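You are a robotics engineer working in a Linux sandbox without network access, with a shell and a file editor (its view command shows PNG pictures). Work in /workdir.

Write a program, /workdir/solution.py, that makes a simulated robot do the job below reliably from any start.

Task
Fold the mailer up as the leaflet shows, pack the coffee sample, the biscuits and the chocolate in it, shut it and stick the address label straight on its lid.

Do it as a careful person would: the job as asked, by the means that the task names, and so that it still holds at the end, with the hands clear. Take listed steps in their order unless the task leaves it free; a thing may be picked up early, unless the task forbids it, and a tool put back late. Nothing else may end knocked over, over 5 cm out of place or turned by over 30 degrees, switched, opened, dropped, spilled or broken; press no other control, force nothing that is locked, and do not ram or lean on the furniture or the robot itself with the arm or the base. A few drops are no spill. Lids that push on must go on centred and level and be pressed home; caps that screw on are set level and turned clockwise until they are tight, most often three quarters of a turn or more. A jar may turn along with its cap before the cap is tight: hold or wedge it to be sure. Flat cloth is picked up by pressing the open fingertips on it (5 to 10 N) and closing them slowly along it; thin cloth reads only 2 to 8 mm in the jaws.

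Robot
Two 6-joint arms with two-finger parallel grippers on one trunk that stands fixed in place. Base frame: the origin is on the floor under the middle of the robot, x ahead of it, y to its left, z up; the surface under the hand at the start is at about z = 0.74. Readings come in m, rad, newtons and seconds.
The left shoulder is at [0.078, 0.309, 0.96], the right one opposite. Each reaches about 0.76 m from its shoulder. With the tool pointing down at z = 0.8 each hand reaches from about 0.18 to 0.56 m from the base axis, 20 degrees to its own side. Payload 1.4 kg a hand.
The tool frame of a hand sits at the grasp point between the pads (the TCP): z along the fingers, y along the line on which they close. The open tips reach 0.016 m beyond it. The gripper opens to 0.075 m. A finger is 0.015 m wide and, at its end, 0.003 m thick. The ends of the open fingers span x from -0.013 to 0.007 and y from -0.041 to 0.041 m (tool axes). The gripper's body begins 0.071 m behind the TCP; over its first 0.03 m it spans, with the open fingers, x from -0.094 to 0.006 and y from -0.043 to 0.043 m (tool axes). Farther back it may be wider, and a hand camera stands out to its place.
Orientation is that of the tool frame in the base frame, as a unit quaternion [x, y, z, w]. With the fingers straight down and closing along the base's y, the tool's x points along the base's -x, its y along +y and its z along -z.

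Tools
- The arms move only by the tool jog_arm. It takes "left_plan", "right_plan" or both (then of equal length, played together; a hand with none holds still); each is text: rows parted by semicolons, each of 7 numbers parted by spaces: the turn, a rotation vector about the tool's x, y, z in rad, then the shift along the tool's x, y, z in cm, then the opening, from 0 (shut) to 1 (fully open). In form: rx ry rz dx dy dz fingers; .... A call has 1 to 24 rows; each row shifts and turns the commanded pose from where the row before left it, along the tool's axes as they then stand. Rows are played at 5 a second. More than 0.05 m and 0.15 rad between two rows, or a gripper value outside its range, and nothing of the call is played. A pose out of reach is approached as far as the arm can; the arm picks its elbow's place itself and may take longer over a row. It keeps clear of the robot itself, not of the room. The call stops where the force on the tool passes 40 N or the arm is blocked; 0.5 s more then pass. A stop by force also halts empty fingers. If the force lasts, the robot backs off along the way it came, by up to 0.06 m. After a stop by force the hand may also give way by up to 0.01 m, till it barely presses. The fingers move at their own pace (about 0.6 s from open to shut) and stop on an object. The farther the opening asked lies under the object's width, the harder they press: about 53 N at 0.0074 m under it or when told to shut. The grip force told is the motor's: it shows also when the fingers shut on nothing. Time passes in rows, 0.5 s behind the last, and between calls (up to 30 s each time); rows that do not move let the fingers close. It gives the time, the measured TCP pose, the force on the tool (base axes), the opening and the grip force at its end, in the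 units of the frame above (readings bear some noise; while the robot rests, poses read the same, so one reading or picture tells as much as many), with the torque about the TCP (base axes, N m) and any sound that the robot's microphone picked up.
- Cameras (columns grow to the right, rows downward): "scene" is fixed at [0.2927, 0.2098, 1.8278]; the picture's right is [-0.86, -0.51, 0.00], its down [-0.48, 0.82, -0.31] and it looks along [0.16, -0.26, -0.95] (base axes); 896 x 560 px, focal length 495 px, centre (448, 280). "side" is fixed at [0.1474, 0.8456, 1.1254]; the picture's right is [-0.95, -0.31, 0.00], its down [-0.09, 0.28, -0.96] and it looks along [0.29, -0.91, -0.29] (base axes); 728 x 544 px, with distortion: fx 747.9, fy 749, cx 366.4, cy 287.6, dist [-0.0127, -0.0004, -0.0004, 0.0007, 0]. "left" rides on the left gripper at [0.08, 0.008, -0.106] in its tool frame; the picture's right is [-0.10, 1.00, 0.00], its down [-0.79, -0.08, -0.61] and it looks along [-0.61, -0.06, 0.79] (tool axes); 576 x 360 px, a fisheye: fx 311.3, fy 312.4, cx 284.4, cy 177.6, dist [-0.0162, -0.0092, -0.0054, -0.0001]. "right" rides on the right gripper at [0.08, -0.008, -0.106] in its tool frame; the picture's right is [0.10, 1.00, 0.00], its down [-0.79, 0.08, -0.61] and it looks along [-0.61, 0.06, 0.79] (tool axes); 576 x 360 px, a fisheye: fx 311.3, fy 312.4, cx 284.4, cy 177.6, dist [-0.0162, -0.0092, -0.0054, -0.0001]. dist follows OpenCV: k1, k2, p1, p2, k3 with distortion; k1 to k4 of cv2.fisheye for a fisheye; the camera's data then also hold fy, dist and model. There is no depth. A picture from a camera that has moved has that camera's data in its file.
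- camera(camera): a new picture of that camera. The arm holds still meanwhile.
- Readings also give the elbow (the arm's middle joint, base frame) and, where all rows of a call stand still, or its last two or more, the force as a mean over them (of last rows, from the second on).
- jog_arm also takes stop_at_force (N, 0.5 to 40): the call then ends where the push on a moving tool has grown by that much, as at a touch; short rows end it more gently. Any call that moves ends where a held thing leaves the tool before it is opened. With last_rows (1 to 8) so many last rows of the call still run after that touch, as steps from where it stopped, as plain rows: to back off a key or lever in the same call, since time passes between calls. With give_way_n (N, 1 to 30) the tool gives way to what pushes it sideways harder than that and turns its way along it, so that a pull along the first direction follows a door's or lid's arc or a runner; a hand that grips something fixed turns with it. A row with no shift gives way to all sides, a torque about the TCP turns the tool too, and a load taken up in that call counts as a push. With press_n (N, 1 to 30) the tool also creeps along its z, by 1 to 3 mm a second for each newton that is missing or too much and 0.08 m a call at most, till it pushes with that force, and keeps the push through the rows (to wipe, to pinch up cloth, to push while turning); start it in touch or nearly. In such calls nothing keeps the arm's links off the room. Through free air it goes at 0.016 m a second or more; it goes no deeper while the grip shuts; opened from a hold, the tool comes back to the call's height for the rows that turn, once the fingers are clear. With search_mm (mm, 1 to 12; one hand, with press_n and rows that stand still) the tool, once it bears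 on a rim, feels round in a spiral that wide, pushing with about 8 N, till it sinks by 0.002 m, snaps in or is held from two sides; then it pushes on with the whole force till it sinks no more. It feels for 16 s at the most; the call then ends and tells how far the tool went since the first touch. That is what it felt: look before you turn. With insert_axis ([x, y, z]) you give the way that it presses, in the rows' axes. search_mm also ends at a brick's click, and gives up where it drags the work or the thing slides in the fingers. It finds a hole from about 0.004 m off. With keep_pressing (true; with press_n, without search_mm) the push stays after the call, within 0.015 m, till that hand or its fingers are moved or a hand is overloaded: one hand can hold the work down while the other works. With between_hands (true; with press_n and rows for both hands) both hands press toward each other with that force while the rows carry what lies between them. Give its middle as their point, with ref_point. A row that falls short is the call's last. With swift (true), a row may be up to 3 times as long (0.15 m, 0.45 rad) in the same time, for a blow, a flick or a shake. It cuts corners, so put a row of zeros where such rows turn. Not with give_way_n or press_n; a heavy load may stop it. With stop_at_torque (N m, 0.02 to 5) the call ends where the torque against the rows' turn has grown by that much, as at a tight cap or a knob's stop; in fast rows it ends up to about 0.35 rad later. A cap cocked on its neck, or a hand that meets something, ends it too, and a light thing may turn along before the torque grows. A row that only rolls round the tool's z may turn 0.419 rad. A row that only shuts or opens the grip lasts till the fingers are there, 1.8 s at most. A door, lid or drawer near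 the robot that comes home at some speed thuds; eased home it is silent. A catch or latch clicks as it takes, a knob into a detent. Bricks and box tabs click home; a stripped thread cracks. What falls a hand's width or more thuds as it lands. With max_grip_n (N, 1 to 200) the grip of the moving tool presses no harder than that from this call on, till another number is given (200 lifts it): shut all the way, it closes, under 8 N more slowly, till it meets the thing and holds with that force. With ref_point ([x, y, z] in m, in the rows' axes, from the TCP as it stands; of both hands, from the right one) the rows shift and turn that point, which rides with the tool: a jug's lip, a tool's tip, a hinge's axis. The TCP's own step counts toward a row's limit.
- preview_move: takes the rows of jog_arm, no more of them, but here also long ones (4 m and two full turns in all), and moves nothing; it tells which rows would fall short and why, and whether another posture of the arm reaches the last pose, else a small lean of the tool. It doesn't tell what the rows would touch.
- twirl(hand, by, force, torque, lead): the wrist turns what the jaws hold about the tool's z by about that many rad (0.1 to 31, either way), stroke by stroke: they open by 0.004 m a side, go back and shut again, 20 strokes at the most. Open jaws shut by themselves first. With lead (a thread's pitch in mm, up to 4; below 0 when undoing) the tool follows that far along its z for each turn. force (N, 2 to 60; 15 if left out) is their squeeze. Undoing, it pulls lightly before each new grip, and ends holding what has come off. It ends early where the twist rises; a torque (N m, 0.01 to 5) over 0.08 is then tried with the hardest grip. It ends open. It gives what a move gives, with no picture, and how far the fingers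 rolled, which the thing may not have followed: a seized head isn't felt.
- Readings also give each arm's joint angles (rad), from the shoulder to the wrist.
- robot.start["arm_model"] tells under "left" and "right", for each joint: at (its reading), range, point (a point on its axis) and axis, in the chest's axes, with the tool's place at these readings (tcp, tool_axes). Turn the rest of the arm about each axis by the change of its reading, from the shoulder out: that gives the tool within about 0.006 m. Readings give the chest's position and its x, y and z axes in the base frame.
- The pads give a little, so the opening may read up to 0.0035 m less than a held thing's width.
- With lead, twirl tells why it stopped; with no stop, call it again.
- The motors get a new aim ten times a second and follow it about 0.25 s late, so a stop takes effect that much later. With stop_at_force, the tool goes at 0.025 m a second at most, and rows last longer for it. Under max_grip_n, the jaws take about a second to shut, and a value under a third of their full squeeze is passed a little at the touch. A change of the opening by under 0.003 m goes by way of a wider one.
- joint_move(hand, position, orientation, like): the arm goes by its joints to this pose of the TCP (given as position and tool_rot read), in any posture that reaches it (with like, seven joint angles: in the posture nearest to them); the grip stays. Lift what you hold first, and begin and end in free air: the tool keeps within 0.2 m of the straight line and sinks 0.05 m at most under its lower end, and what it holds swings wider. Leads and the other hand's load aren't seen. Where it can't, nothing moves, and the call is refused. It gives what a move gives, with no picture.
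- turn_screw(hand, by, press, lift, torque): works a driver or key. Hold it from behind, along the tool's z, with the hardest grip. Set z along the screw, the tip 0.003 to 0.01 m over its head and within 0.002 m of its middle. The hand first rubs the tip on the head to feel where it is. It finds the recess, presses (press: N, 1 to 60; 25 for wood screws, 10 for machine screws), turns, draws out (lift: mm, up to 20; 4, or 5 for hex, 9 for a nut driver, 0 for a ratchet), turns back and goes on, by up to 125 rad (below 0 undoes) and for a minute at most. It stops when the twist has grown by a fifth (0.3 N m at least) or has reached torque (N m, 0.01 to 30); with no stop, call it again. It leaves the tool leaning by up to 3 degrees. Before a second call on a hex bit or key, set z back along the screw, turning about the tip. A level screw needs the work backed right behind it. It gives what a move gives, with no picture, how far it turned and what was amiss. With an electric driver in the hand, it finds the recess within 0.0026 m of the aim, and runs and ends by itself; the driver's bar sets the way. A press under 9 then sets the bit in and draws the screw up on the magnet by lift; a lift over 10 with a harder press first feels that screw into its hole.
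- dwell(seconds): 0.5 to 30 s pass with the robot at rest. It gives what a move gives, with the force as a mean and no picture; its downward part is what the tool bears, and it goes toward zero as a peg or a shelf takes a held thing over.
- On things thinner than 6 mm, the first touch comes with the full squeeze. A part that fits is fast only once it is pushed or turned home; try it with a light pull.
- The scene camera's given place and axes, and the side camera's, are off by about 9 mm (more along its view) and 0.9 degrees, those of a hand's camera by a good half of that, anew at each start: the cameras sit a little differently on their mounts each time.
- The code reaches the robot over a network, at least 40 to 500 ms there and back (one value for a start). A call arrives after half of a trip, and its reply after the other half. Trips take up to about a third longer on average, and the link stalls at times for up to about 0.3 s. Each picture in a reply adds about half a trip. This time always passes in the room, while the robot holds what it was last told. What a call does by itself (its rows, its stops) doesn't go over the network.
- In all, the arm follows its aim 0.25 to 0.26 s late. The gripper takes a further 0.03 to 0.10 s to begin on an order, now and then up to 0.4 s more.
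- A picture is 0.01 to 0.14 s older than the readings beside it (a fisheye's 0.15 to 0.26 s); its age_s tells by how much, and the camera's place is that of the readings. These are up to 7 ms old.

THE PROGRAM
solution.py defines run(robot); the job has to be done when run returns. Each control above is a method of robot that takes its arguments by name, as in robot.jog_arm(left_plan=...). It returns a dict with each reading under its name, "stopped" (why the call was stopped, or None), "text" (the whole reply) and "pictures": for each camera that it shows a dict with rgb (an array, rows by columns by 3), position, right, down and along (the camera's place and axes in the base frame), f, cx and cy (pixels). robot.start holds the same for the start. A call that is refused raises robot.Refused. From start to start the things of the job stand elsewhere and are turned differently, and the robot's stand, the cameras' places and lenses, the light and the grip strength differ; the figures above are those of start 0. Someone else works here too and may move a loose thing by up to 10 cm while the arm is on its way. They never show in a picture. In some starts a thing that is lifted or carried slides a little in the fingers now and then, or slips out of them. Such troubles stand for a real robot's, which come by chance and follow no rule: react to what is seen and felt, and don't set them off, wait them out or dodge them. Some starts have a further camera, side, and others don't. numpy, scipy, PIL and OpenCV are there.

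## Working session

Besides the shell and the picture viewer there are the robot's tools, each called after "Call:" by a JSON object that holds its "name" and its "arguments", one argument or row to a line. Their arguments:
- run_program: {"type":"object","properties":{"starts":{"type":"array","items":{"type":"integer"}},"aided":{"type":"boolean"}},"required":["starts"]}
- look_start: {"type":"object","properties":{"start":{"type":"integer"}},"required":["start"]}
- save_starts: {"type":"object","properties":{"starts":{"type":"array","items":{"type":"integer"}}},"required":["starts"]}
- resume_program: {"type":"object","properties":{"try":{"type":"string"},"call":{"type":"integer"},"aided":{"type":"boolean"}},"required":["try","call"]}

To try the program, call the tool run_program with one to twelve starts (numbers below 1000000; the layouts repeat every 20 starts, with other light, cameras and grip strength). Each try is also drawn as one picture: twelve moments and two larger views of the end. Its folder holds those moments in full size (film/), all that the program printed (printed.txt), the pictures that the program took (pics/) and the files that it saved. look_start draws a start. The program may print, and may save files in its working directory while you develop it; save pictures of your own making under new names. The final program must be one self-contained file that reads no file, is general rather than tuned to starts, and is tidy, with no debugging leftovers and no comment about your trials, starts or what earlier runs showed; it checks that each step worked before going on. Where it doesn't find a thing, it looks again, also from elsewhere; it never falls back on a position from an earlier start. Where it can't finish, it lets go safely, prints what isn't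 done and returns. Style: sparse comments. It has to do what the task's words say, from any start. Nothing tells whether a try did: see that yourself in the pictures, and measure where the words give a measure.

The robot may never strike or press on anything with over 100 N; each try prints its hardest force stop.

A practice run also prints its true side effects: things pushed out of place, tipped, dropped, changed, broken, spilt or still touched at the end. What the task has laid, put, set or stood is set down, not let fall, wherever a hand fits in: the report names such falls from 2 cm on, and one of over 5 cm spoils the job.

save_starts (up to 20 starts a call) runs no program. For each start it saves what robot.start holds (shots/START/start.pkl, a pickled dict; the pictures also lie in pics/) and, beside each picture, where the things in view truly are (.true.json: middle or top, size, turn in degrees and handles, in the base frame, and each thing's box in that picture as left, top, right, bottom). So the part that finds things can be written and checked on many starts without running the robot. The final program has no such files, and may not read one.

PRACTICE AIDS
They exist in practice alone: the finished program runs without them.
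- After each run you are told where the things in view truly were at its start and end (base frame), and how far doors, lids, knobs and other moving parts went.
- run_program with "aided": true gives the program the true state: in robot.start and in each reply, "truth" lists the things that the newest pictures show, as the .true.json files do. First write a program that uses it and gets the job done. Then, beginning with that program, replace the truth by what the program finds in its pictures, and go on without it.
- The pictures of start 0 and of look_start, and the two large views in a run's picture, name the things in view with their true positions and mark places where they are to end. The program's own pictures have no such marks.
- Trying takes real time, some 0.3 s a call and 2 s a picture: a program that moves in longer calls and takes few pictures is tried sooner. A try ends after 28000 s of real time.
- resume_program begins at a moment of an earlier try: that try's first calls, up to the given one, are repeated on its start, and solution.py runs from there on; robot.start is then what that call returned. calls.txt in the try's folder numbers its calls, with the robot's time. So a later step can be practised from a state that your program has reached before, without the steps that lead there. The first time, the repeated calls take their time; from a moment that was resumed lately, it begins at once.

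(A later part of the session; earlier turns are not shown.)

Call:
{"name": "run_program", "arguments": {
  "starts": [37,24,26,29,22,38,31,21,23,27,33,35],
  "aided": true
}}

```text
start 37: the program ran to its end; ended at 759 s after 526 calls; force stops 3, the hardest at 40 N; side effects: gift box is still touched; picture: runs/082_start37/film.png
truly, at the start (base frame, m): mailer middle [0.341, -0.033, 0.741], turned -101.0 degrees; coffee sample middle [0.593, 0.288, 0.756], turned 88.0 degrees; mailer inside top [0.345, -0.034, 0.743], turned -101.0 degrees; biscuits middle [0.499, 0.302, 0.756], turned 79.0 degrees; chocolate middle [0.407, 0.305, 0.756], turned 87.0 degrees; address label middle [0.436, -0.362, 0.815], turned -101.0 degrees; mailer front wall middle [0.249, -0.015, 0.741], turned to 0.0 degrees (shut 90.0, open 0.0); mailer right front ear middle [0.228, -0.13, 0.741], turned to -0.0 degrees (shut 90.0, open 0.0); mailer right outer wall middle [0.317, -0.16, 0.741], turned to -0.0 degrees (shut 90.0, open 0.0); mailer right wall top middle [0.309, -0.198, 0.741], turned to 0.0 degrees (shut 90.0, open 0.0); mailer back wall middle [0.434, -0.051, 0.741], turned to -0.0 degrees (shut 90.0, open 0.0); mailer left front ear middle [0.272, 0.099, 0.741], turned to -0.0 degrees (shut 90.0, open 0.0); mailer right back ear middle [0.41, -0.165, 0.741], turned to 0.0 degrees (shut 90.0, open 0.0); mailer right inner wall middle [0.302, -0.235, 0.741], turned to 0.0 degrees (shut 90.0, open 0.0); mailer left outer wall middle [0.366, 0.093, 0.741], turned to -0.0 degrees (shut 90.0, open 0.0); mailer left wall top middle [0.373, 0.132, 0.741], turned to 0.0 degrees (shut 90.0, open 0.0)
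truly, at the end (base frame, m): mailer middle [0.391, -0.029, 0.741], turned -90.0 degrees; coffee sample middle [0.593, 0.288, 0.756], turned 88.0 degrees; mailer inside top [0.395, -0.029, 0.743], turned -90.0 degrees; biscuits middle [0.499, 0.302, 0.756], turned 79.0 degrees; chocolate middle [0.407, 0.305, 0.756], turned 87.0 degrees; address label middle [0.436, -0.362, 0.815], turned -101.0 degrees; mailer right front ear middle [0.313, -0.138, 0.775], turned to -43.1 degrees (shut 90.0, open 0.0); mailer left front ear middle [0.356, 0.062, 0.777], turned to 87.5 degrees (shut 90.0, open 0.0); mailer left back ear middle [0.459, 0.059, 0.784], turned to 96.5 degrees (shut 90.0, open 0.0); mailer front wall middle [0.33, -0.029, 0.777], turned to 86.9 degrees (shut 90.0, open 0.0); mailer back wall middle [0.478, -0.028, 0.764], turned to 39.6 degrees (shut 90.0, open 0.0); mailer left outer wall middle [0.391, 0.1, 0.741], turned to 0.0 degrees (shut 90.0, open 0.0); mailer left wall top middle [0.39, 0.139, 0.742], turned to 0.2 degrees (shut 90.0, open 0.0); mailer right back ear middle [0.46, -0.119, 0.784], turned to 89.2 degrees (shut 90.0, open 0.0); mailer right outer wall middle [0.392, -0.158, 0.742], turned to 0.0 degrees (shut 90.0, open 0.0); mailer right wall top middle [0.392, -0.197, 0.742], turned to -0.0 degrees (shut 90.0, open 0.0)
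truly, parts that move: mailer front wall turns from 90 (shut) to 0 (open) degrees: 0 at the start, 0 to 162 on the way, 86.9 at the end; mailer right front ear turns from 90 (shut) to 0 (open) degrees: -0 at the start, -78.8 to 0.2 on the way, -43.1 at the end; mailer right outer wall turns from 90 (shut) to 0 (open) degrees: -0 at the start, -0 to 3.3 on the way, 0 at the end; mailer right wall top turns from 90 (shut) to 0 (open) degrees: 0 at the start, 0 to 0 on the way, -0 at the end; mailer back wall turns from 90 (shut) to 0 (open) degrees: -0 at the start, -0.3 to 92.3 on the way, 39.6 at the end; mailer left front ear turns from 90 (shut) to 0 (open) degrees: -0 at the start, -78.8 to 159.7 on the way, 87.5 at the end; mailer right back ear turns from 90 (shut) to 0 (open) degrees: 0 at the start, 0 to 172 on the way, 89.2 at the end; mailer right inner wall turns from 90 (shut) to 0 (open) degrees: 0 at the start, 0 to 0 on the way, -0 at the end
CRASH

start 24: the program ran to its end; ended at 1976 s after 1413 calls; force stops 2, the hardest at 40 N; side effects: none; picture: runs/082_start24/film.png
truly, at the start (base frame, m): mailer middle [0.418, -0.133, 0.741], turned -85.0 degrees; coffee sample middle [0.406, 0.259, 0.756], turned -80.0 degrees; mailer inside top [0.422, -0.133, 0.743], turned -85.0 degrees; biscuits middle [0.501, 0.266, 0.756], turned -89.0 degrees; chocolate middle [0.591, 0.283, 0.756], turned -81.0 degrees; address label middle [0.516, -0.45, 0.815], turned -82.0 degrees; mailer front wall middle [0.324, -0.141, 0.741], turned to 0.0 degrees (shut 90.0, open 0.0); mailer left front ear middle [0.315, -0.025, 0.741], turned to -0.0 degrees (shut 90.0, open 0.0); mailer right front ear middle [0.335, -0.257, 0.741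], turned to -0.0 degrees (shut 90.0, open 0.0); mailer left outer wall middle [0.407, -0.004, 0.741], turned to -0.0 degrees (shut 90.0, open 0.0); mailer right outer wall middle [0.429, -0.261, 0.741], turned to -0.0 degrees (shut 90.0, open 0.0); mailer left wall top middle [0.403, 0.034, 0.741], turned to 0.0 degrees (shut 90.0, open 0.0); mailer right wall top middle [0.432, -0.3, 0.741], turned to 0.0 degrees (shut 90.0, open 0.0); mailer back wall middle [0.512, -0.125, 0.741], turned to -0.0 degrees (shut 90.0, open 0.0); mailer left inner wall middle [0.4, 0.072, 0.741], turned to 0.0 degrees (shut 90.0, open 0.0); mailer right inner wall middle [0.435, -0.338, 0.741], turned to 0.0 degrees (shut 90.0, open 0.0)
truly, at the end (base frame, m): mailer middle [0.336, -0.038, 0.741], turned -92.0 degrees; coffee sample middle [0.337, -0.039, 0.751], turned 88.0 degrees; mailer inside top [0.34, -0.038, 0.743], turned -92.0 degrees; biscuits middle [0.339, -0.038, 0.768], turned 87.0 degrees; chocolate middle [0.338, -0.035, 0.784], turned 86.0 degrees; address label middle [0.348, -0.04, 0.812], turned -93.0 degrees; mailer right wall top middle [0.332, -0.128, 0.813], turned to 80.3 degrees (shut 90.0, open 0.0); mailer right outer wall middle [0.332, -0.131, 0.777], turned to 89.7 degrees (shut 90.0, open 0.0); mailer right front ear middle [0.3, -0.127, 0.775], turned to 89.5 degrees (shut 90.0, open 0.0); gift goods board middle [0.501, 0.27, 0.744], turned -84.0 degrees; mailer right inner wall middle [0.333, -0.124, 0.779], turned to 99.1 degrees (shut 90.0, open 0.0); label feeder middle [0.556, -0.444, 0.777], turned -82.0 degrees; mailer right back ear middle [0.369, -0.129, 0.779], turned to 89.9 degrees (shut 90.0, open 0.0); mailer right lid wing middle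 [0.344, -0.118, 0.783], turned to 95.4 degrees (shut 90.0, open 0.0); green t-shirt middle [0.552, 0.533, 0.784]; mailer left wall top middle [0.34, 0.052, 0.813], turned to 79.7 degrees (shut 90.0, open 0.0)
truly, parts that move: mailer front wall turns from 90 (shut) to 0 (open) degrees: 0 at the start, 0 to 161.9 on the way, 91 at the end; mailer left front ear turns from 90 (shut) to 0 (open) degrees: -0 at the start, -78.8 to 160.1 on the way, 89.5 at the end; mailer right front ear turns from 90 (shut) to 0 (open) degrees: -0 at the start, -78.8 to 158.4 on the way, 89.5 at the end; mailer left outer wall turns from 90 (shut) to 0 (open) degrees: -0 at the start, -0.5 to 90.3 on the way, 89.7 at the end; mailer right outer wall turns from 90 (shut) to 0 (open) degrees: -0 at the start, -0 to 90.3 on the way, 89.7 at the end; mailer left wall top turns from 90 (shut) to 0 (open) degrees: 0 at the start, -0.1 to 98.4 on the way, 79.7 at the end; mailer right wall top turns from 90 (shut) to 0 (open) degrees: 0 at the start, 0 to 85.6 on the way, 80.3 at the end; mailer back wall turns from 90 (shut) to 0 (open) degrees: -0 at the start, -0 to 92.3 on the way, 83.3 at the end

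start 26: the program ran to its end; ended at 1514 s after 1287 calls; force stops 0; side effects: gift board was pushed out of place; picture: runs/082_start26/film.png
truly, at the start (base frame, m): mailer middle [0.3, -0.075, 0.741], turned -123.0 degrees; coffee sample middle [0.523, 0.312, 0.756], turned -99.0 degrees; mailer inside top [0.303, -0.077, 0.743], turned -123.0 degrees; biscuits middle [0.615, 0.287, 0.756], turned -108.0 degrees; chocolate middle [0.707, 0.274, 0.756], turned -100.0 degrees; address label middle [0.381, -0.434, 0.815], turned -83.0 degrees; mailer back wall middle [0.379, -0.126, 0.741], turned to -0.0 degrees (shut 90.0, open 0.0); mailer right outer wall middle [0.23, -0.184, 0.741], turned to -0.0 degrees (shut 90.0, open 0.0); mailer right back ear middle [0.315, -0.224, 0.741], turned to 0.0 degrees (shut 90.0, open 0.0); mailer right wall top middle [0.209, -0.217, 0.741], turned to 0.0 degrees (shut 90.0, open 0.0); mailer front wall middle [0.22, -0.025, 0.741], turned to 0.0 degrees (shut 90.0, open 0.0); mailer right front ear middle [0.158, -0.123, 0.741], turned to -0.0 degrees (shut 90.0, open 0.0); green t-shirt middle [0.453, 0.533, 0.784]; mailer right inner wall middle [0.189, -0.249, 0.741], turned to 0.0 degrees (shut 90.0, open 0.0); mailer lid middle [0.457, -0.176, 0.741], turned to -0.0 degrees (shut 90.0, open 0.0); mailer right lid wing middle [0.399, -0.268, 0.741], turned to 0.0 degrees (shut 90.0, open 0.0)
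truly, at the end (base frame, m): mailer middle [0.33, -0.042, 0.741], turned -91.0 degrees; coffee sample middle [0.326, -0.032, 0.751], turned 91.0 degrees; mailer inside top [0.334, -0.042, 0.743], turned -91.0 degrees; biscuits middle [0.329, -0.039, 0.768], turned 87.0 degrees; chocolate middle [0.331, -0.037, 0.784], turned 89.0 degrees; address label middle [0.381, -0.434, 0.815], turned -83.0 degrees; label feeder middle [0.421, -0.429, 0.777], turned -83.0 degrees; green t-shirt middle [0.452, 0.533, 0.784]; mailer right wall top middle [0.328, -0.132, 0.813], turned to 84.6 degrees (shut 90.0, open 0.0); gift goods board middle [0.479, 0.314, 0.744], turned -106.0 degrees; mailer right front ear middle [0.292, -0.131, 0.778], turned to 89.5 degrees (shut 90.0, open 0.0); mailer right outer wall middle [0.328, -0.135, 0.777], turned to 89.6 degrees (shut 90.0, open 0.0); mailer right inner wall middle [0.328, -0.128, 0.778], turned to 94.8 degrees (shut 90.0, open 0.0); mailer right lid wing middle [0.339, -0.122, 0.783], turned to 94.9 degrees (shut 90.0, open 0.0); mailer right back ear middle [0.364, -0.133, 0.778], turned to 89.5 degrees (shut 90.0, open 0.0); mailer left wall top middle [0.331, 0.049, 0.813], turned to 84.4 degrees (shut 90.0, open 0.0)
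truly, parts that move: mailer back wall turns from 90 (shut) to 0 (open) degrees: -0 at the start, -0.3 to 92.3 on the way, 83.6 at the end; mailer right outer wall turns from 90 (shut) to 0 (open) degrees: -0 at the start, -0 to 90.4 on the way, 89.6 at the end; mailer right back ear turns from 90 (shut) to 0 (open) degrees: 0 at the start, 0 to 172 on the way, 89.5 at the end; mailer right wall top turns from 90 (shut) to 0 (open) degrees: 0 at the start, 0 to 89.6 on the way, 84.6 at the end; mailer front wall turns from 90 (shut) to 0 (open) degrees: 0 at the start, 0 to 161.7 on the way, 84 at the end; mailer right front ear turns from 90 (shut) to 0 (open) degrees: -0 at the start, -78.8 to 159.2 on the way, 89.5 at the end; mailer right inner wall turns from 90 (shut) to 0 (open) degrees: 0 at the start, 0 to 110.4 on the way, 94.8 at the end; mailer lid turns from 90 (shut) to 0 (open) degrees: -0 at the start, -2.3 to 98.6 on the way, 98.6 at the end
CRASH

start 29: the program ran to its end; ended at 2038 s after 1398 calls; force stops 0; side effects: none; picture: runs/082_start29/film.png
truly, at the start (base frame, m): mailer middle [0.292, -0.099, 0.741], turned -63.0 degrees; coffee sample middle [0.614, 0.277, 0.756], turned 85.0 degrees; mailer inside top [0.296, -0.097, 0.743], turned -63.0 degrees; biscuits middle [0.521, 0.296, 0.756], turned 76.0 degrees; chocolate middle [0.429, 0.304, 0.756], turned 84.0 degrees; address label middle [0.453, -0.426, 0.815], turned -126.0 degrees; mailer right outer wall middle [0.35, -0.214, 0.741], turned to -0.0 degrees (shut 90.0, open 0.0); mailer back wall middle [0.377, -0.056, 0.741], turned to -0.0 degrees (shut 90.0, open 0.0); mailer front wall middle [0.208, -0.141, 0.741], turned to 0.0 degrees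 (shut 90.0, open 0.0); mailer right back ear middle [0.428, -0.161, 0.741], turned to 0.0 degrees (shut 90.0, open 0.0); mailer right front ear middle [0.261, -0.245, 0.741], turned to -0.0 degrees (shut 90.0, open 0.0); mailer right wall top middle [0.368, -0.249, 0.741], turned to 0.0 degrees (shut 90.0, open 0.0); green t-shirt middle [0.453, 0.533, 0.784]; mailer left outer wall middle [0.234, 0.016, 0.741], turned to -0.0 degrees (shut 90.0, open 0.0); mailer right inner wall middle [0.385, -0.283, 0.741], turned to 0.0 degrees (shut 90.0, open 0.0); mailer left back ear middle [0.323, 0.047, 0.741], turned to 0.0 degrees (shut 90.0, open 0.0)
truly, at the end (base frame, m): mailer middle [0.334, -0.027, 0.741], turned -92.0 degrees; coffee sample middle [0.334, -0.028, 0.783], turned -91.0 degrees; mailer inside top [0.338, -0.028, 0.743], turned -92.0 degrees; biscuits middle [0.331, -0.026, 0.751], turned -89.0 degrees; chocolate middle [0.332, -0.026, 0.767], turned -90.0 degrees; address label middle [0.34, -0.032, 0.812], turned -93.0 degrees; green t-shirt middle [0.453, 0.533, 0.784]; label feeder middle [0.486, -0.45, 0.777], turned -126.0 degrees; mailer right wall top middle [0.331, -0.118, 0.813], turned to 81.9 degrees (shut 90.0, open 0.0); mailer right outer wall middle [0.331, -0.121, 0.777], turned to 89.7 degrees (shut 90.0, open 0.0); mailer right front ear middle [0.299, -0.116, 0.775], turned to 89.5 degrees (shut 90.0, open 0.0); mailer right inner wall middle [0.331, -0.114, 0.778], turned to 97.4 degrees (shut 90.0, open 0.0); mailer right lid wing middle [0.335, -0.107, 0.784], turned to 95.8 degrees (shut 90.0, open 0.0); mailer right back ear middle [0.364, -0.119, 0.776], turned to 89.5 degrees (shut 90.0, open 0.0); gift goods board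 middle [0.52, 0.292, 0.744], turned 81.0 degrees; mailer left wall top middle [0.337, 0.063, 0.813], turned to 81.0 degrees (shut 90.0, open 0.0)
truly, parts that move: mailer right outer wall turns from 90 (shut) to 0 (open) degrees: -0 at the start, -0.1 to 90.3 on the way, 89.7 at the end; mailer back wall turns from 90 (shut) to 0 (open) degrees: -0 at the start, -0.1 to 92.3 on the way, 89.3 at the end; mailer front wall turns from 90 (shut) to 0 (open) degrees: 0 at the start, 0 to 161.5 on the way, 91 at the end; mailer right back ear turns from 90 (shut) to 0 (open) degrees: 0 at the start, 0 to 172 on the way, 89.5 at the end; mailer right front ear turns from 90 (shut) to 0 (open) degrees: -0 at the start, -78.8 to 155.1 on the way, 89.5 at the end; mailer right wall top turns from 90 (shut) to 0 (open) degrees: 0 at the start, 0 to 87.2 on the way, 81.9 at the end; mailer left outer wall turns from 90 (shut) to 0 (open) degrees: -0 at the start, -3.5 to 90.3 on the way, 89.7 at the end; mailer right inner wall turns from 90 (shut) to 0 (open) degrees: 0 at the start, 0 to 110.3 on the way, 97.4 at the end

start 22: the program ran to its end; ended at 1640 s after 1263 calls; force stops 0; side effects: gift box flap is still touched; picture: runs/082_start22/film.png
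truly, at the start (base frame, m): mailer middle [0.31, -0.223, 0.741], turned -116.0 degrees; coffee sample middle [0.422, 0.21, 0.756], turned -101.0 degrees; mailer inside top [0.314, -0.225, 0.743], turned -116.0 degrees; biscuits middle [0.513, 0.182, 0.756], turned -110.0 degrees; chocolate middle [0.603, 0.166, 0.756], turned -102.0 degrees; address label middle [0.403, -0.541, 0.815], turned -65.0 degrees; mailer back wall middle [0.395, -0.265, 0.741], turned to -0.0 degrees (shut 90.0, open 0.0); mailer left outer wall middle [0.367, -0.108, 0.741], turned to -0.0 degrees (shut 90.0, open 0.0); mailer front wall middle [0.225, -0.182, 0.741], turned to 0.0 degrees (shut 90.0, open 0.0); mailer left back ear middle [0.445, -0.16, 0.741], turned to 0.0 degrees (shut 90.0, open 0.0); mailer left wall top middle [0.384, -0.073, 0.741], turned to 0.0 degrees (shut 90.0, open 0.0); mailer left front ear middle [0.277, -0.078, 0.741], turned to -0.0 degrees (shut 90.0, open 0.0); green t-shirt middle [0.453, 0.433, 0.784]; mailer right outer wall middle [0.253, -0.339, 0.741], turned to -0.0 degrees (shut 90.0, open 0.0); mailer right back ear middle [0.342, -0.369, 0.741], turned to 0.0 degrees (shut 90.0, open 0.0); mailer lid middle [0.478, -0.306, 0.741], turned to -0.0 degrees (shut 90.0, open 0.0)
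truly, at the end (base frame, m): mailer middle [0.315, -0.029, 0.747], turned -89.0 degrees; coffee sample middle [0.324, -0.027, 0.756], turned 95.0 degrees; mailer inside top [0.319, -0.029, 0.748], turned -89.0 degrees; biscuits middle [0.332, -0.027, 0.772], turned 93.0 degrees; chocolate middle [0.342, -0.029, 0.787], turned 95.0 degrees; address label middle [0.403, -0.541, 0.815], turned -65.0 degrees; mailer tuck flap middle [0.422, -0.027, 0.953], turned to 6.8 degrees (shut 90.0, open 0.0); mailer right lid wing middle [0.382, -0.123, 0.873], turned to 60.4 degrees (shut 90.0, open 0.0); mailer lid middle [0.402, -0.027, 0.867], turned to -4.2 degrees (shut 90.0, open 0.0); mailer left lid wing middle [0.375, 0.05, 0.874], turned to 99.2 degrees (shut 90.0, open 0.0); mailer right wall top middle [0.323, -0.119, 0.817], turned to 87.8 degrees (shut 90.0, open 0.0); mailer right back ear middle [0.356, -0.119, 0.78], turned to 89.6 degrees (shut 90.0, open 0.0); mailer right outer wall middle [0.32, -0.123, 0.782], turned to 89.6 degrees (shut 90.0, open 0.0); mailer right inner wall middle [0.32, -0.116, 0.783], turned to 91.6 degrees (shut 90.0, open 0.0); mailer right front ear middle [0.286, -0.12, 0.784], turned to 89.5 degrees (shut 90.0, open 0.0); mailer back wall middle [0.38, -0.028, 0.776], turned to 83.9 degrees (shut 90.0, open 0.0)
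truly, parts that move: mailer back wall turns from 90 (shut) to 0 (open) degrees: -0 at the start, -0.6 to 92.3 on the way, 83.9 at the end; mailer left outer wall turns from 90 (shut) to 0 (open) degrees: -0 at the start, -0 to 90.4 on the way, 89.6 at the end; mailer front wall turns from 90 (shut) to 0 (open) degrees: 0 at the start, 0 to 161.5 on the way, 88.3 at the end; mailer left back ear turns from 90 (shut) to 0 (open) degrees: 0 at the start, 0 to 172 on the way, 89.6 at the end; mailer left wall top turns from 90 (shut) to 0 (open) degrees: 0 at the start, -0.1 to 98.3 on the way, 87.8 at the end; mailer left front ear turns from 90 (shut) to 0 (open) degrees: -0 at the start, -78.6 to 156.3 on the way, 89.5 at the end; mailer right outer wall turns from 90 (shut) to 0 (open) degrees: -0 at the start, -1.8 to 90.3 on the way, 89.6 at the end; mailer right back ear turns from 90 (shut) to 0 (open) degrees: 0 at the start, 0 to 172 on the way, 89.6 at the end
CRASH

start 38: the program ran to its end; ended at 1664 s after 1549 calls; force stops 2, the hardest at 40 N; side effects: none; picture: runs/082_start38/film.png
truly, at the start (base frame, m): mailer middle [0.405, -0.13, 0.741], turned -111.0 degrees; coffee sample middle [0.736, 0.2, 0.756], turned 79.0 degrees; mailer inside top [0.409, -0.131, 0.743], turned -111.0 degrees; biscuits middle [0.645, 0.228, 0.756], turned 70.0 degrees; chocolate middle [0.554, 0.245, 0.756], turned 78.0 degrees; address label middle [0.476, -0.491, 0.815], turned -107.0 degrees; mailer front wall middle [0.317, -0.097, 0.741], turned to 0.0 degrees (shut 90.0, open 0.0); mailer right front ear middle [0.277, -0.206, 0.741], turned to -0.0 degrees (shut 90.0, open 0.0); mailer right outer wall middle [0.359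, -0.251, 0.741], turned to -0.0 degrees (shut 90.0, open 0.0); mailer left front ear middle [0.359, 0.012, 0.741], turned to -0.0 degrees (shut 90.0, open 0.0); mailer right wall top middle [0.346, -0.287, 0.741], turned to 0.0 degrees (shut 90.0, open 0.0); mailer left outer wall middle [0.451, -0.009, 0.741], turned to -0.0 degrees (shut 90.0, open 0.0); mailer back wall middle [0.494, -0.164, 0.741], turned to -0.0 degrees (shut 90.0, open 0.0); mailer right inner wall middle [0.332, -0.323, 0.741], turned to 0.0 degrees (shut 90.0, open 0.0); mailer right back ear middle [0.451, -0.272, 0.741], turned to 0.0 degrees (shut 90.0, open 0.0); mailer left wall top middle [0.465, 0.027, 0.741], turned to 0.0 degrees (shut 90.0, open 0.0)
truly, at the end (base frame, m): mailer middle [0.322, -0.044, 0.741], turned -90.0 degrees; coffee sample middle [0.322, -0.042, 0.783], turned -89.0 degrees; mailer inside top [0.326, -0.044, 0.743], turned -90.0 degrees; biscuits middle [0.321, -0.038, 0.767], turned -90.0 degrees; chocolate middle [0.317, -0.035, 0.751], turned -90.0 degrees; address label middle [0.338, -0.047, 0.812], turned -86.0 degrees; mailer right wall top middle [0.322, -0.134, 0.813], turned to 80.2 degrees (shut 90.0, open 0.0); label feeder middle [0.514, -0.503, 0.777], turned -107.0 degrees; mailer right outer wall middle [0.322, -0.137, 0.777], turned to 89.7 degrees (shut 90.0, open 0.0); mailer right inner wall middle [0.322, -0.13, 0.779], turned to 99.1 degrees (shut 90.0, open 0.0); mailer right lid wing middle [0.333, -0.124, 0.783], turned to 93.3 degrees (shut 90.0, open 0.0); mailer right back ear middle [0.358, -0.134, 0.779], turned to 89.9 degrees (shut 90.0, open 0.0); green t-shirt middle [0.552, 0.483, 0.784]; mailer left wall top middle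 [0.323, 0.046, 0.813], turned to 77.8 degrees (shut 90.0, open 0.0); mailer lid middle [0.332, -0.044, 0.81], turned to 99.0 degrees (shut 90.0, open 0.0); mailer left outer wall middle [0.323, 0.05, 0.777], turned to 89.7 degrees (shut 90.0, open 0.0)
truly, parts that move: mailer front wall turns from 90 (shut) to 0 (open) degrees: 0 at the start, 0 to 162 on the way, 91 at the end; mailer right front ear turns from 90 (shut) to 0 (open) degrees: -0 at the start, -78.9 to 156.6 on the way, 89.5 at the end; mailer right outer wall turns from 90 (shut) to 0 (open) degrees: -0 at the start, -0 to 90.3 on the way, 89.7 at the end; mailer left front ear turns from 90 (shut) to 0 (open) degrees: -0 at the start, -78.9 to 164 on the way, 89.6 at the end; mailer right wall top turns from 90 (shut) to 0 (open) degrees: 0 at the start, 0 to 83 on the way, 80.2 at the end; mailer left outer wall turns from 90 (shut) to 0 (open) degrees: -0 at the start, -1.3 to 90.3 on the way, 89.7 at the end; mailer back wall turns from 90 (shut) to 0 (open) degrees: -0 at the start, -0.4 to 92.3 on the way, 83.3 at the end; mailer right inner wall turns from 90 (shut) to 0 (open) degrees: 0 at the start, -0.1 to 110.8 on the way, 99.1 at the end

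start 31: the program ran to its end; ended at 994 s after 820 calls; force stops 1, the hardest at 40 N; side effects: gift box right back ear is still touched; gift box left roll is still touched; gift box left inner is still touched; picture: runs/082_start31/film.png
truly, at the start (base frame, m): mailer middle [0.346, -0.016, 0.741], turned -73.0 degrees; coffee sample middle [0.522, 0.394, 0.756], turned -93.0 degrees; mailer inside top [0.35, -0.015, 0.743], turned -73.0 degrees; biscuits middle [0.615, 0.378, 0.756], turned -102.0 degrees; chocolate middle [0.708, 0.374, 0.756], turned -94.0 degrees; address label middle [0.42, -0.34, 0.815], turned -62.0 degrees; mailer front wall middle [0.256, -0.044, 0.741], turned to 0.0 degrees (shut 90.0, open 0.0); mailer right front ear middle [0.292, -0.155, 0.741], turned to -0.0 degrees (shut 90.0, open 0.0); mailer right outer wall middle [0.385, -0.139, 0.741], turned to -0.0 degrees (shut 90.0, open 0.0); mailer left front ear middle [0.222, 0.068, 0.741], turned to -0.0 degrees (shut 90.0, open 0.0); mailer right wall top middle [0.396, -0.176, 0.741], turned to 0.0 degrees (shut 90.0, open 0.0); mailer left outer wall middle [0.308, 0.107, 0.741], turned to -0.0 degrees (shut 90.0, open 0.0); mailer back wall middle [0.436, 0.013, 0.741], turned to -0.0 degrees (shut 90.0, open 0.0); mailer right back ear middle [0.47, -0.099, 0.741], turned to 0.0 degrees (shut 90.0, open 0.0); mailer right inner wall middle [0.408, -0.212, 0.741], turned to 0.0 degrees (shut 90.0, open 0.0); mailer left wall top middle [0.296, 0.144, 0.741], turned to 0.0 degrees (shut 90.0, open 0.0)
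truly, at the end (base frame, m): mailer middle [0.37, -0.057, 0.742], turned -112.0 degrees; coffee sample middle [0.522, 0.394, 0.756], turned -93.0 degrees; mailer inside top [0.374, -0.059, 0.743], turned -112.0 degrees; biscuits middle [0.615, 0.378, 0.756], turned -102.0 degrees; chocolate middle [0.708, 0.374, 0.756], turned -94.0 degrees; address label middle [0.42, -0.34, 0.815], turned -61.0 degrees; mailer right back ear middle [0.366, -0.153, 0.775], turned to 88.4 degrees (shut 90.0, open 0.0); mailer left outer wall middle [0.412, 0.047, 0.772], turned to 57.9 degrees (shut 90.0, open 0.0); mailer left front ear middle [0.374, 0.039, 0.775], turned to 88.5 degrees (shut 90.0, open 0.0); mailer left back ear middle [0.432, 0.013, 0.775], turned to 95.1 degrees (shut 90.0, open 0.0); mailer left inner wall middle [0.406, 0.033, 0.812], turned to 88.9 degrees (shut 90.0, open 0.0); mailer left wall top middle [0.419, 0.065, 0.806], turned to 28.4 degrees (shut 90.0, open 0.0); mailer right front ear middle [0.306, -0.133, 0.775], turned to 80.8 degrees (shut 90.0, open 0.0); mailer right outer wall middle [0.322, -0.177, 0.742], turned to 0.2 degrees (shut 90.0, open 0.0); mailer right wall top middle [0.308, -0.213, 0.742], turned to 0.0 degrees (shut 90.0, open 0.0); mailer back wall middle [0.424, -0.079, 0.778], turned to 91.8 degrees (shut 90.0, open 0.0)
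truly, parts that move: mailer front wall turns from 90 (shut) to 0 (open) degrees: 0 at the start, 0 to 161.7 on the way, 91.4 at the end; mailer right front ear turns from 90 (shut) to 0 (open) degrees: -0 at the start, -78.8 to 160.1 on the way, 80.8 at the end; mailer right outer wall turns from 90 (shut) to 0 (open) degrees: -0 at the start, -0 to 11.7 on the way, 0.2 at the end; mailer left front ear turns from 90 (shut) to 0 (open) degrees: -0 at the start, -78.8 to 161.2 on the way, 88.5 at the end; mailer right wall top turns from 90 (shut) to 0 (open) degrees: 0 at the start, 0 to 0.1 on the way, 0 at the end; mailer left outer wall turns from 90 (shut) to 0 (open) degrees: -0 at the start, -0.5 to 90.2 on the way, 57.9 at the end; mailer back wall turns from 90 (shut) to 0 (open) degrees: -0 at the start, -0 to 92.3 on the way, 91.8 at the end; mailer right back ear turns from 90 (shut) to 0 (open) degrees: 0 at the start, 0 to 172 on the way, 88.4 at the end
CRASH

start 21: the program ran to its end; ended at 1788 s after 1145 calls; force stops 0; side effects: none; picture: runs/082_start21/film.png
truly, at the start (base frame, m): mailer middle [0.3, -0.044, 0.741], turned -78.0 degrees; coffee sample middle [0.29, 0.321, 0.756], turned -79.0 degrees; mailer inside top [0.304, -0.044, 0.743], turned -78.0 degrees; biscuits middle [0.384, 0.329, 0.756], turned -88.0 degrees; chocolate middle [0.475, 0.348, 0.756], turned -80.0 degrees; address label middle [0.402, -0.361, 0.815], turned -103.0 degrees; mailer right outer wall middle [0.328, -0.17, 0.741], turned to -0.0 degrees (shut 90.0, open 0.0); mailer left inner wall middle [0.256, 0.157, 0.741], turned to 0.0 degrees (shut 90.0, open 0.0); mailer right back ear middle [0.416, -0.138, 0.741], turned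 to 0.0 degrees (shut 90.0, open 0.0); mailer back wall middle [0.393, -0.024, 0.741], turned to -0.0 degrees (shut 90.0, open 0.0); mailer right wall top middle [0.336, -0.208, 0.741], turned to 0.0 degrees (shut 90.0, open 0.0); mailer left wall top middle [0.264, 0.12, 0.741], turned to 0.0 degrees (shut 90.0, open 0.0); mailer right front ear middle [0.234, -0.178, 0.741], turned to -0.0 degrees (shut 90.0, open 0.0); mailer front wall middle [0.208, -0.064, 0.741], turned to 0.0 degrees (shut 90.0, open 0.0); mailer left back ear middle [0.366, 0.089, 0.741], turned to 0.0 degrees (shut 90.0, open 0.0); gift goods board middle [0.384, 0.333, 0.744], turned -83.0 degrees
truly, at the end (base frame, m): mailer middle [0.344, -0.027, 0.741], turned -88.0 degrees; coffee sample middle [0.341, -0.026, 0.751], turned 92.0 degrees; mailer inside top [0.348, -0.027, 0.743], turned -88.0 degrees; biscuits middle [0.342, -0.026, 0.768], turned 92.0 degrees; chocolate middle [0.344, -0.026, 0.784], turned 92.0 degrees; address label middle [0.402, -0.361, 0.815], turned -103.0 degrees; label feeder middle [0.441, -0.37, 0.777], turned -103.0 degrees; gift goods board middle [0.384, 0.333, 0.744], turned -83.0 degrees; green t-shirt middle [0.453, 0.583, 0.784]; mailer right wall top middle [0.346, -0.117, 0.813], turned to 78.4 degrees (shut 90.0, open 0.0); mailer right front ear middle [0.314, -0.118, 0.775], turned to 89.5 degrees (shut 90.0, open 0.0); mailer right outer wall middle [0.346, -0.121, 0.777], turned to 89.7 degrees (shut 90.0, open 0.0); mailer right inner wall middle [0.346, -0.114, 0.779], turned to 100.9 degrees (shut 90.0, open 0.0); mailer right lid wing middle [0.349, -0.108, 0.784], turned to 92.2 degrees (shut 90.0, open 0.0); mailer right back ear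 middle [0.379, -0.116, 0.776], turned to 89.6 degrees (shut 90.0, open 0.0); mailer left wall top middle [0.341, 0.063, 0.813], turned to 79.4 degrees (shut 90.0, open 0.0)
truly, parts that move: mailer right outer wall turns from 90 (shut) to 0 (open) degrees: -0 at the start, -0.4 to 90.3 on the way, 89.7 at the end; mailer left inner wall turns from 90 (shut) to 0 (open) degrees: 0 at the start, 0 to 107.1 on the way, 99.9 at the end; mailer right back ear turns from 90 (shut) to 0 (open) degrees: 0 at the start, 0 to 172 on the way, 89.6 at the end; mailer back wall turns from 90 (shut) to 0 (open) degrees: -0 at the start, -0.2 to 92.3 on the way, 89.4 at the end; mailer right wall top turns from 90 (shut) to 0 (open) degrees: 0 at the start, 0 to 85.4 on the way, 78.4 at the end; mailer left wall top turns from 90 (shut) to 0 (open) degrees: 0 at the start, 0 to 95.1 on the way, 79.4 at the end; mailer right front ear turns from 90 (shut) to 0 (open) degrees: -0 at the start, -78.9 to 159.4 on the way, 89.5 at the end; mailer front wall turns from 90 (shut) to 0 (open) degrees: 0 at the start, 0 to 162 on the way, 91.1 at the end
CRASH

start 23: the program ran to its end; ended at 1465 s after 1319 calls; force stops 0; side effects: none; picture: runs/082_start23/film.png
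truly, at the start (base frame, m): mailer middle [0.389, -0.06, 0.741], turned -69.0 degrees; coffee sample middle [0.573, 0.361, 0.756], turned 107.0 degrees; mailer inside top [0.393, -0.059, 0.743], turned -69.0 degrees; biscuits middle [0.48, 0.343, 0.756], turned 98.0 degrees; chocolate middle [0.392, 0.315, 0.756], turned 106.0 degrees; address label middle [0.47, -0.403, 0.815], turned -60.0 degrees; green t-shirt middle [0.503, 0.583, 0.784]; label feeder middle [0.505, -0.383, 0.777], turned -60.0 degrees; gift goods board middle [0.481, 0.339, 0.744], turned 103.0 degrees; mailer right front ear middle [0.343, -0.202, 0.741], turned to -0.0 degrees (shut 90.0, open 0.0); mailer right inner wall middle [0.462, -0.253, 0.741], turned to 0.0 degrees (shut 90.0, open 0.0); mailer right wall top middle [0.448, -0.217, 0.741], turned to 0.0 degrees (shut 90.0, open 0.0); mailer right outer wall middle [0.435, -0.181, 0.741], turned to -0.0 degrees (shut 90.0, open 0.0); mailer front wall middle [0.301, -0.093, 0.741], turned to 0.0 degrees (shut 90.0, open 0.0)
truly, at the end (base frame, m): mailer middle [0.332, -0.036, 0.741], turned -90.0 degrees; coffee sample middle [0.331, -0.031, 0.751], turned -88.0 degrees; mailer inside top [0.336, -0.036, 0.743], turned -90.0 degrees; biscuits middle [0.333, -0.036, 0.768], turned -88.0 degrees; chocolate middle [0.332, -0.035, 0.784], turned -89.0 degrees; address label middle [0.355, -0.041, 0.813], turned -94.0 degrees; label feeder middle [0.505, -0.383, 0.777], turned -60.0 degrees; mailer right wall top middle [0.333, -0.127, 0.813], turned to 83.2 degrees (shut 90.0, open 0.0); gift goods board middle [0.481, 0.339, 0.744], turned 103.0 degrees; mailer right front ear middle [0.298, -0.127, 0.777], turned to 89.5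 degrees (shut 90.0, open 0.0); mailer right outer wall middle [0.333, -0.13, 0.777], turned to 89.6 degrees (shut 90.0, open 0.0); mailer right inner wall middle [0.333, -0.123, 0.778], turned to 96.2 degrees (shut 90.0, open 0.0); mailer right lid wing middle [0.344, -0.117, 0.783], turned to 93.9 degrees (shut 90.0, open 0.0); mailer right back ear middle [0.369, -0.126, 0.778], turned to 89.8 degrees (shut 90.0, open 0.0); green t-shirt middle [0.503, 0.583, 0.784]; mailer left wall top middle [0.332, 0.054, 0.813], turned to 82.5 degrees (shut 90.0, open 0.0)
truly, parts that move: mailer right front ear turns from 90 (shut) to 0 (open) degrees: -0 at the start, -78.8 to 157.6 on the way, 89.5 at the end; mailer right inner wall turns from 90 (shut) to 0 (open) degrees: 0 at the start, 0 to 110.9 on the way, 96.2 at the end; mailer right wall top turns from 90 (shut) to 0 (open) degrees: 0 at the start, 0 to 89.1 on the way, 83.2 at the end; mailer right outer wall turns from 90 (shut) to 0 (open) degrees: -0 at the start, -0 to 90.4 on the way, 89.6 at the end; mailer front wall turns from 90 (shut) to 0 (open) degrees: 0 at the start, 0 to 161.6 on the way, 85.9 at the end; mailer left inner wall turns from 90 (shut) to 0 (open) degrees: 0 at the start, 0 to 105.6 on the way, 96.9 at the end; mailer left wall top turns from 90 (shut) to 0 (open) degrees: 0 at the start, 0 to 98.3 on the way, 82.5 at the end; mailer back wall turns from 90 (shut) to 0 (open) degrees: -0 at the start, -0.4 to 92.3 on the way, 83.4 at the end

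start 27: the program ran to its end; ended at 1572 s after 1170 calls; force stops 0; side effects: none; picture: runs/082_start27/film.png
truly, at the start (base frame, m): mailer middle [0.322, -0.022, 0.741], turned -114.0 degrees; coffee sample middle [0.489, 0.388, 0.756], turned -88.0 degrees; mailer inside top [0.326, -0.024, 0.743], turned -114.0 degrees; biscuits middle [0.584, 0.381, 0.756], turned -97.0 degrees; chocolate middle [0.676, 0.386, 0.756], turned -89.0 degrees; address label middle [0.384, -0.337, 0.815], turned -62.0 degrees; mailer front wall middle [0.236, 0.016, 0.741], turned to 0.0 degrees (shut 90.0, open 0.0); mailer left inner wall middle [0.405, 0.167, 0.741], turned to 0.0 degrees (shut 90.0, open 0.0); mailer right front ear middle [0.19, -0.091, 0.741], turned to -0.0 degrees (shut 90.0, open 0.0); mailer right outer wall middle [0.271, -0.14, 0.741], turned to -0.0 degrees (shut 90.0, open 0.0); mailer left wall top middle [0.39, 0.132, 0.741], turned to 0.0 degrees (shut 90.0, open 0.0); mailer left front ear middle [0.284, 0.122, 0.741], turned to -0.0 degrees (shut 90.0, open 0.0); mailer right wall top middle [0.255, -0.176, 0.741], turned to 0.0 degrees (shut 90.0, open 0.0); mailer back wall middle [0.409, -0.06, 0.741], turned to -0.0 degrees (shut 90.0, open 0.0); mailer right back ear middle [0.361, -0.166, 0.741], turned to 0.0 degrees (shut 90.0, open 0.0); mailer left outer wall middle [0.374, 0.096, 0.741], turned to -0.0 degrees (shut 90.0, open 0.0)
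truly, at the end (base frame, m): mailer middle [0.337, -0.037, 0.741], turned -90.0 degrees; coffee sample middle [0.339, -0.036, 0.767], turned 91.0 degrees; mailer inside top [0.341, -0.037, 0.743], turned -90.0 degrees; chocolate middle [0.341, -0.035, 0.784], turned 90.0 degrees; address label middle [0.384, -0.337, 0.815], turned -62.0 degrees; label feeder middle [0.42, -0.318, 0.777], turned -62.0 degrees; mailer right wall top middle [0.336, -0.127, 0.813], turned to 81.7 degrees (shut 90.0, open 0.0); mailer right front ear middle [0.304, -0.127, 0.775], turned to 89.5 degrees (shut 90.0, open 0.0); mailer right outer wall middle [0.336, -0.13, 0.777], turned to 89.7 degrees (shut 90.0, open 0.0); mailer right inner wall middle [0.336, -0.123, 0.779], turned to 97.7 degrees (shut 90.0, open 0.0); green t-shirt middle [0.452, 0.633, 0.784]; mailer right lid wing middle [0.34, -0.117, 0.784], turned to 92.9 degrees (shut 90.0, open 0.0); mailer right back ear middle [0.369, -0.127, 0.776], turned to 89.5 degrees (shut 90.0, open 0.0); mailer left wall top middle [0.337, 0.053, 0.813], turned to 86.4 degrees (shut 90.0, open 0.0); gift goods board middle [0.584, 0.386, 0.744], turned -92.0 degrees; mailer left front ear middle [0.305, 0.054, 0.775], turned to 89.5 degrees (shut 90.0, open 0.0)
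truly, parts that move: mailer front wall turns from 90 (shut) to 0 (open) degrees: 0 at the start, 0 to 161.9 on the way, 91.1 at the end; mailer left inner wall turns from 90 (shut) to 0 (open) degrees: 0 at the start, 0 to 110.7 on the way, 93 at the end; mailer right front ear turns from 90 (shut) to 0 (open) degrees: -0 at the start, -78.9 to 159.2 on the way, 89.5 at the end; mailer right outer wall turns from 90 (shut) to 0 (open) degrees: -0 at the start, -0.3 to 90.4 on the way, 89.7 at the end; mailer left wall top turns from 90 (shut) to 0 (open) degrees: 0 at the start, 0 to 89.9 on the way, 86.4 at the end; mailer left front ear turns from 90 (shut) to 0 (open) degrees: -0 at the start, -78.9 to 159.3 on the way, 89.5 at the end; mailer right wall top turns from 90 (shut) to 0 (open) degrees: 0 at the start, 0 to 90.1 on the way, 81.7 at the end; mailer back wall turns from 90 (shut) to 0 (open) degrees: -0 at the start, -0.1 to 92.3 on the way, 89.4 at the end
CRASH

start 33: the program ran to its end; ended at 1073 s after 780 calls; force stops 0; side effects: gift box left back ear is still touched; picture: runs/082_start33/film.png
truly, at the start (base frame, m): mailer middle [0.343, -0.146, 0.741], turned -64.0 degrees; coffee sample middle [0.652, 0.213, 0.756], turned 88.0 degrees; mailer inside top [0.347, -0.144, 0.743], turned -64.0 degrees; biscuits middle [0.558, 0.226, 0.756], turned 79.0 degrees; chocolate middle [0.465, 0.228, 0.756], turned 87.0 degrees; address label middle [0.461, -0.471, 0.815], turned -87.0 degrees; mailer left front ear middle [0.208, -0.082, 0.741], turned to -0.0 degrees (shut 90.0, open 0.0); green t-shirt middle [0.453, 0.483, 0.784]; mailer front wall middle [0.258, -0.187, 0.741], turned to 0.0 degrees (shut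 90.0, open 0.0); mailer left outer wall middle [0.287, -0.03, 0.741], turned to -0.0 degrees (shut 90.0, open 0.0); mailer left wall top middle [0.27, 0.005, 0.741], turned to 0.0 degrees (shut 90.0, open 0.0); mailer left inner wall middle [0.253, 0.039, 0.741], turned to 0.0 degrees (shut 90.0, open 0.0); mailer left back ear middle [0.376, -0.001, 0.741], turned to 0.0 degrees (shut 90.0, open 0.0); mailer back wall middle [0.428, -0.105, 0.741], turned to -0.0 degrees (shut 90.0, open 0.0); mailer right front ear middle [0.31, -0.292, 0.741], turned to -0.0 degrees (shut 90.0, open 0.0); mailer right outer wall middle [0.399, -0.262, 0.741], turned to -0.0 degrees (shut 90.0, open 0.0)
truly, at the end (base frame, m): mailer middle [0.379, -0.063, 0.741], turned -73.0 degrees; coffee sample middle [0.652, 0.213, 0.756], turned 88.0 degrees; mailer inside top [0.383, -0.061, 0.743], turned -73.0 degrees; biscuits middle [0.558, 0.226, 0.756], turned 79.0 degrees; chocolate middle [0.465, 0.228, 0.756], turned 87.0 degrees; address label middle [0.461, -0.471, 0.815], turned -87.0 degrees; mailer left back ear middle [0.384, 0.034, 0.776], turned to 87.4 degrees (shut 90.0, open 0.0); mailer left front ear middle [0.319, 0.018, 0.776], turned to 79.5 degrees (shut 90.0, open 0.0); mailer left outer wall middle [0.341, 0.061, 0.742], turned to 0.3 degrees (shut 90.0, open 0.0); mailer left wall top middle [0.33, 0.098, 0.742], turned to 0.0 degrees (shut 90.0, open 0.0); mailer left lid wing middle [0.405, 0.059, 0.87], turned to 0.1 degrees (shut 90.0, open 0.0); mailer back wall middle [0.436, -0.045, 0.777], turned to 89.3 degrees (shut 90.0, open 0.0); mailer front wall middle [0.322, -0.08, 0.777], turned to 88.8 degrees (shut 90.0, open 0.0); mailer left inner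 wall middle [0.318, 0.134, 0.742], turned to -0.0 degrees (shut 90.0, open 0.0); mailer lid middle [0.437, -0.045, 0.87], turned to -0.3 degrees (shut 90.0, open 0.0); mailer right inner wall middle [0.404, -0.145, 0.779], turned to 99.0 degrees (shut 90.0, open 0.0)
truly, parts that move: mailer left front ear turns from 90 (shut) to 0 (open) degrees: -0 at the start, -78.8 to 152.1 on the way, 79.5 at the end; mailer front wall turns from 90 (shut) to 0 (open) degrees: 0 at the start, 0 to 161.9 on the way, 88.8 at the end; mailer left outer wall turns from 90 (shut) to 0 (open) degrees: -0 at the start, -0 to 12.6 on the way, 0.3 at the end; mailer left wall top turns from 90 (shut) to 0 (open) degrees: 0 at the start, -0.1 to 0.1 on the way, 0 at the end; mailer left inner wall turns from 90 (shut) to 0 (open) degrees: 0 at the start, -0.1 to 0 on the way, -0 at the end; mailer left back ear turns from 90 (shut) to 0 (open) degrees: 0 at the start, 0 to 172 on the way, 87.4 at the end; mailer back wall turns from 90 (shut) to 0 (open) degrees: -0 at the start, -0.2 to 92.3 on the way, 89.3 at the end; mailer right front ear turns from 90 (shut) to 0 (open) degrees: -0 at the start, -78.8 to 166.2 on the way, 89.5 at the end
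CRASH

start 35: the program ran to its end; ended at 180 s after 109 calls; force stops 0; side effects: none; picture: runs/082_start35/film.png
truly, at the start (base frame, m): mailer middle [0.329, -0.136, 0.741], turned -84.0 degrees; coffee sample middle [0.438, 0.277, 0.756], turned -78.0 degrees; mailer inside top [0.333, -0.135, 0.743], turned -84.0 degrees; biscuits middle [0.533, 0.286, 0.756], turned -87.0 degrees; chocolate middle [0.623, 0.305, 0.756], turned -79.0 degrees; address label middle [0.425, -0.427, 0.815], turned -112.0 degrees; green t-shirt middle [0.452, 0.533, 0.784]; mailer front wall middle [0.236, -0.146, 0.741], turned to 0.0 degrees (shut 90.0, open 0.0); mailer back wall middle [0.423, -0.126, 0.741], turned to -0.0 degrees (shut 90.0, open 0.0); mailer right outer wall middle [0.343, -0.264, 0.741], turned to -0.0 degrees (shut 90.0, open 0.0); mailer right front ear middle [0.249, -0.261, 0.741], turned to -0.0 degrees (shut 90.0, open 0.0); mailer left front ear middle [0.224, -0.03, 0.741], turned to -0.0 degrees (shut 90.0, open 0.0); mailer left outer wall middle [0.316, -0.007, 0.741], turned to -0.0 degrees (shut 90.0, open 0.0); mailer right back ear middle [0.434, -0.242, 0.741], turned to 0.0 degrees (shut 90.0, open 0.0); mailer right wall top middle [0.347, -0.303, 0.741], turned to 0.0 degrees (shut 90.0, open 0.0); mailer left back ear middle [0.41, -0.01, 0.741], turned to 0.0 degrees (shut 90.0, open 0.0)
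truly, at the end (base frame, m): mailer middle [0.329, -0.136, 0.742], turned -84.0 degrees; coffee sample middle [0.438, 0.277, 0.756], turned -78.0 degrees; mailer inside top [0.333, -0.135, 0.743], turned -84.0 degrees; biscuits middle [0.533, 0.286, 0.756], turned -87.0 degrees; chocolate middle [0.623, 0.305, 0.756], turned -79.0 degrees; address label middle [0.425, -0.427, 0.815], turned -112.0 degrees; mailer right inner wall middle [0.351, -0.341, 0.742], turned to -0.0 degrees (shut 90.0, open 0.0); mailer right wall top middle [0.347, -0.303, 0.742], turned to -0.0 degrees (shut 90.0, open 0.0); mailer right front ear middle [0.249, -0.261, 0.742], turned to -0.0 degrees (shut 90.0, open 0.0); label feeder middle [0.463, -0.442, 0.777], turned -112.0 degrees; mailer right outer wall middle [0.343, -0.264, 0.742], turned to 0.0 degrees (shut 90.0, open 0.0); green t-shirt middle [0.452, 0.533, 0.784]; mailer right back ear middle [0.434, -0.242, 0.742], turned to 0.1 degrees (shut 90.0, open 0.0); mailer front wall middle [0.236, -0.146, 0.742], turned to -0.0 degrees (shut 90.0, open 0.0); gift goods board middle [0.532, 0.29, 0.744], turned -82.0 degrees; mailer right lid wing middle [0.527, -0.224, 0.742], turned to 0.2 degrees (shut 90.0, open 0.0)
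truly, parts that move: mailer front wall turns from 90 (shut) to 0 (open) degrees: 0 at the start, 0 to 0 on the way, -0 at the end; mailer back wall turns from 90 (shut) to 0 (open) degrees: -0 at the start, -0 to -0 on the way, 0 at the end; mailer right outer wall turns from 90 (shut) to 0 (open) degrees: -0 at the start, -0 to -0 on the way, 0 at the end; mailer right front ear turns from 90 (shut) to 0 (open) degrees: -0 at the start, -0 to -0 on the way, -0 at the end; mailer left front ear turns from 90 (shut) to 0 (open) degrees: -0 at the start, -0 to -0 on the way, -0 at the end; mailer left outer wall turns from 90 (shut) to 0 (open) degrees: -0 at the start, -0 to -0 on the way, -0 at the end; mailer right back ear turns from 90 (shut) to 0 (open) degrees: 0 at the start, 0 to 0.1 on the way, 0.1 at the end; mailer right wall top turns from 90 (shut) to 0 (open) degrees: 0 at the start, 0 to 0 on the way, -0 at the end
CRASH
```

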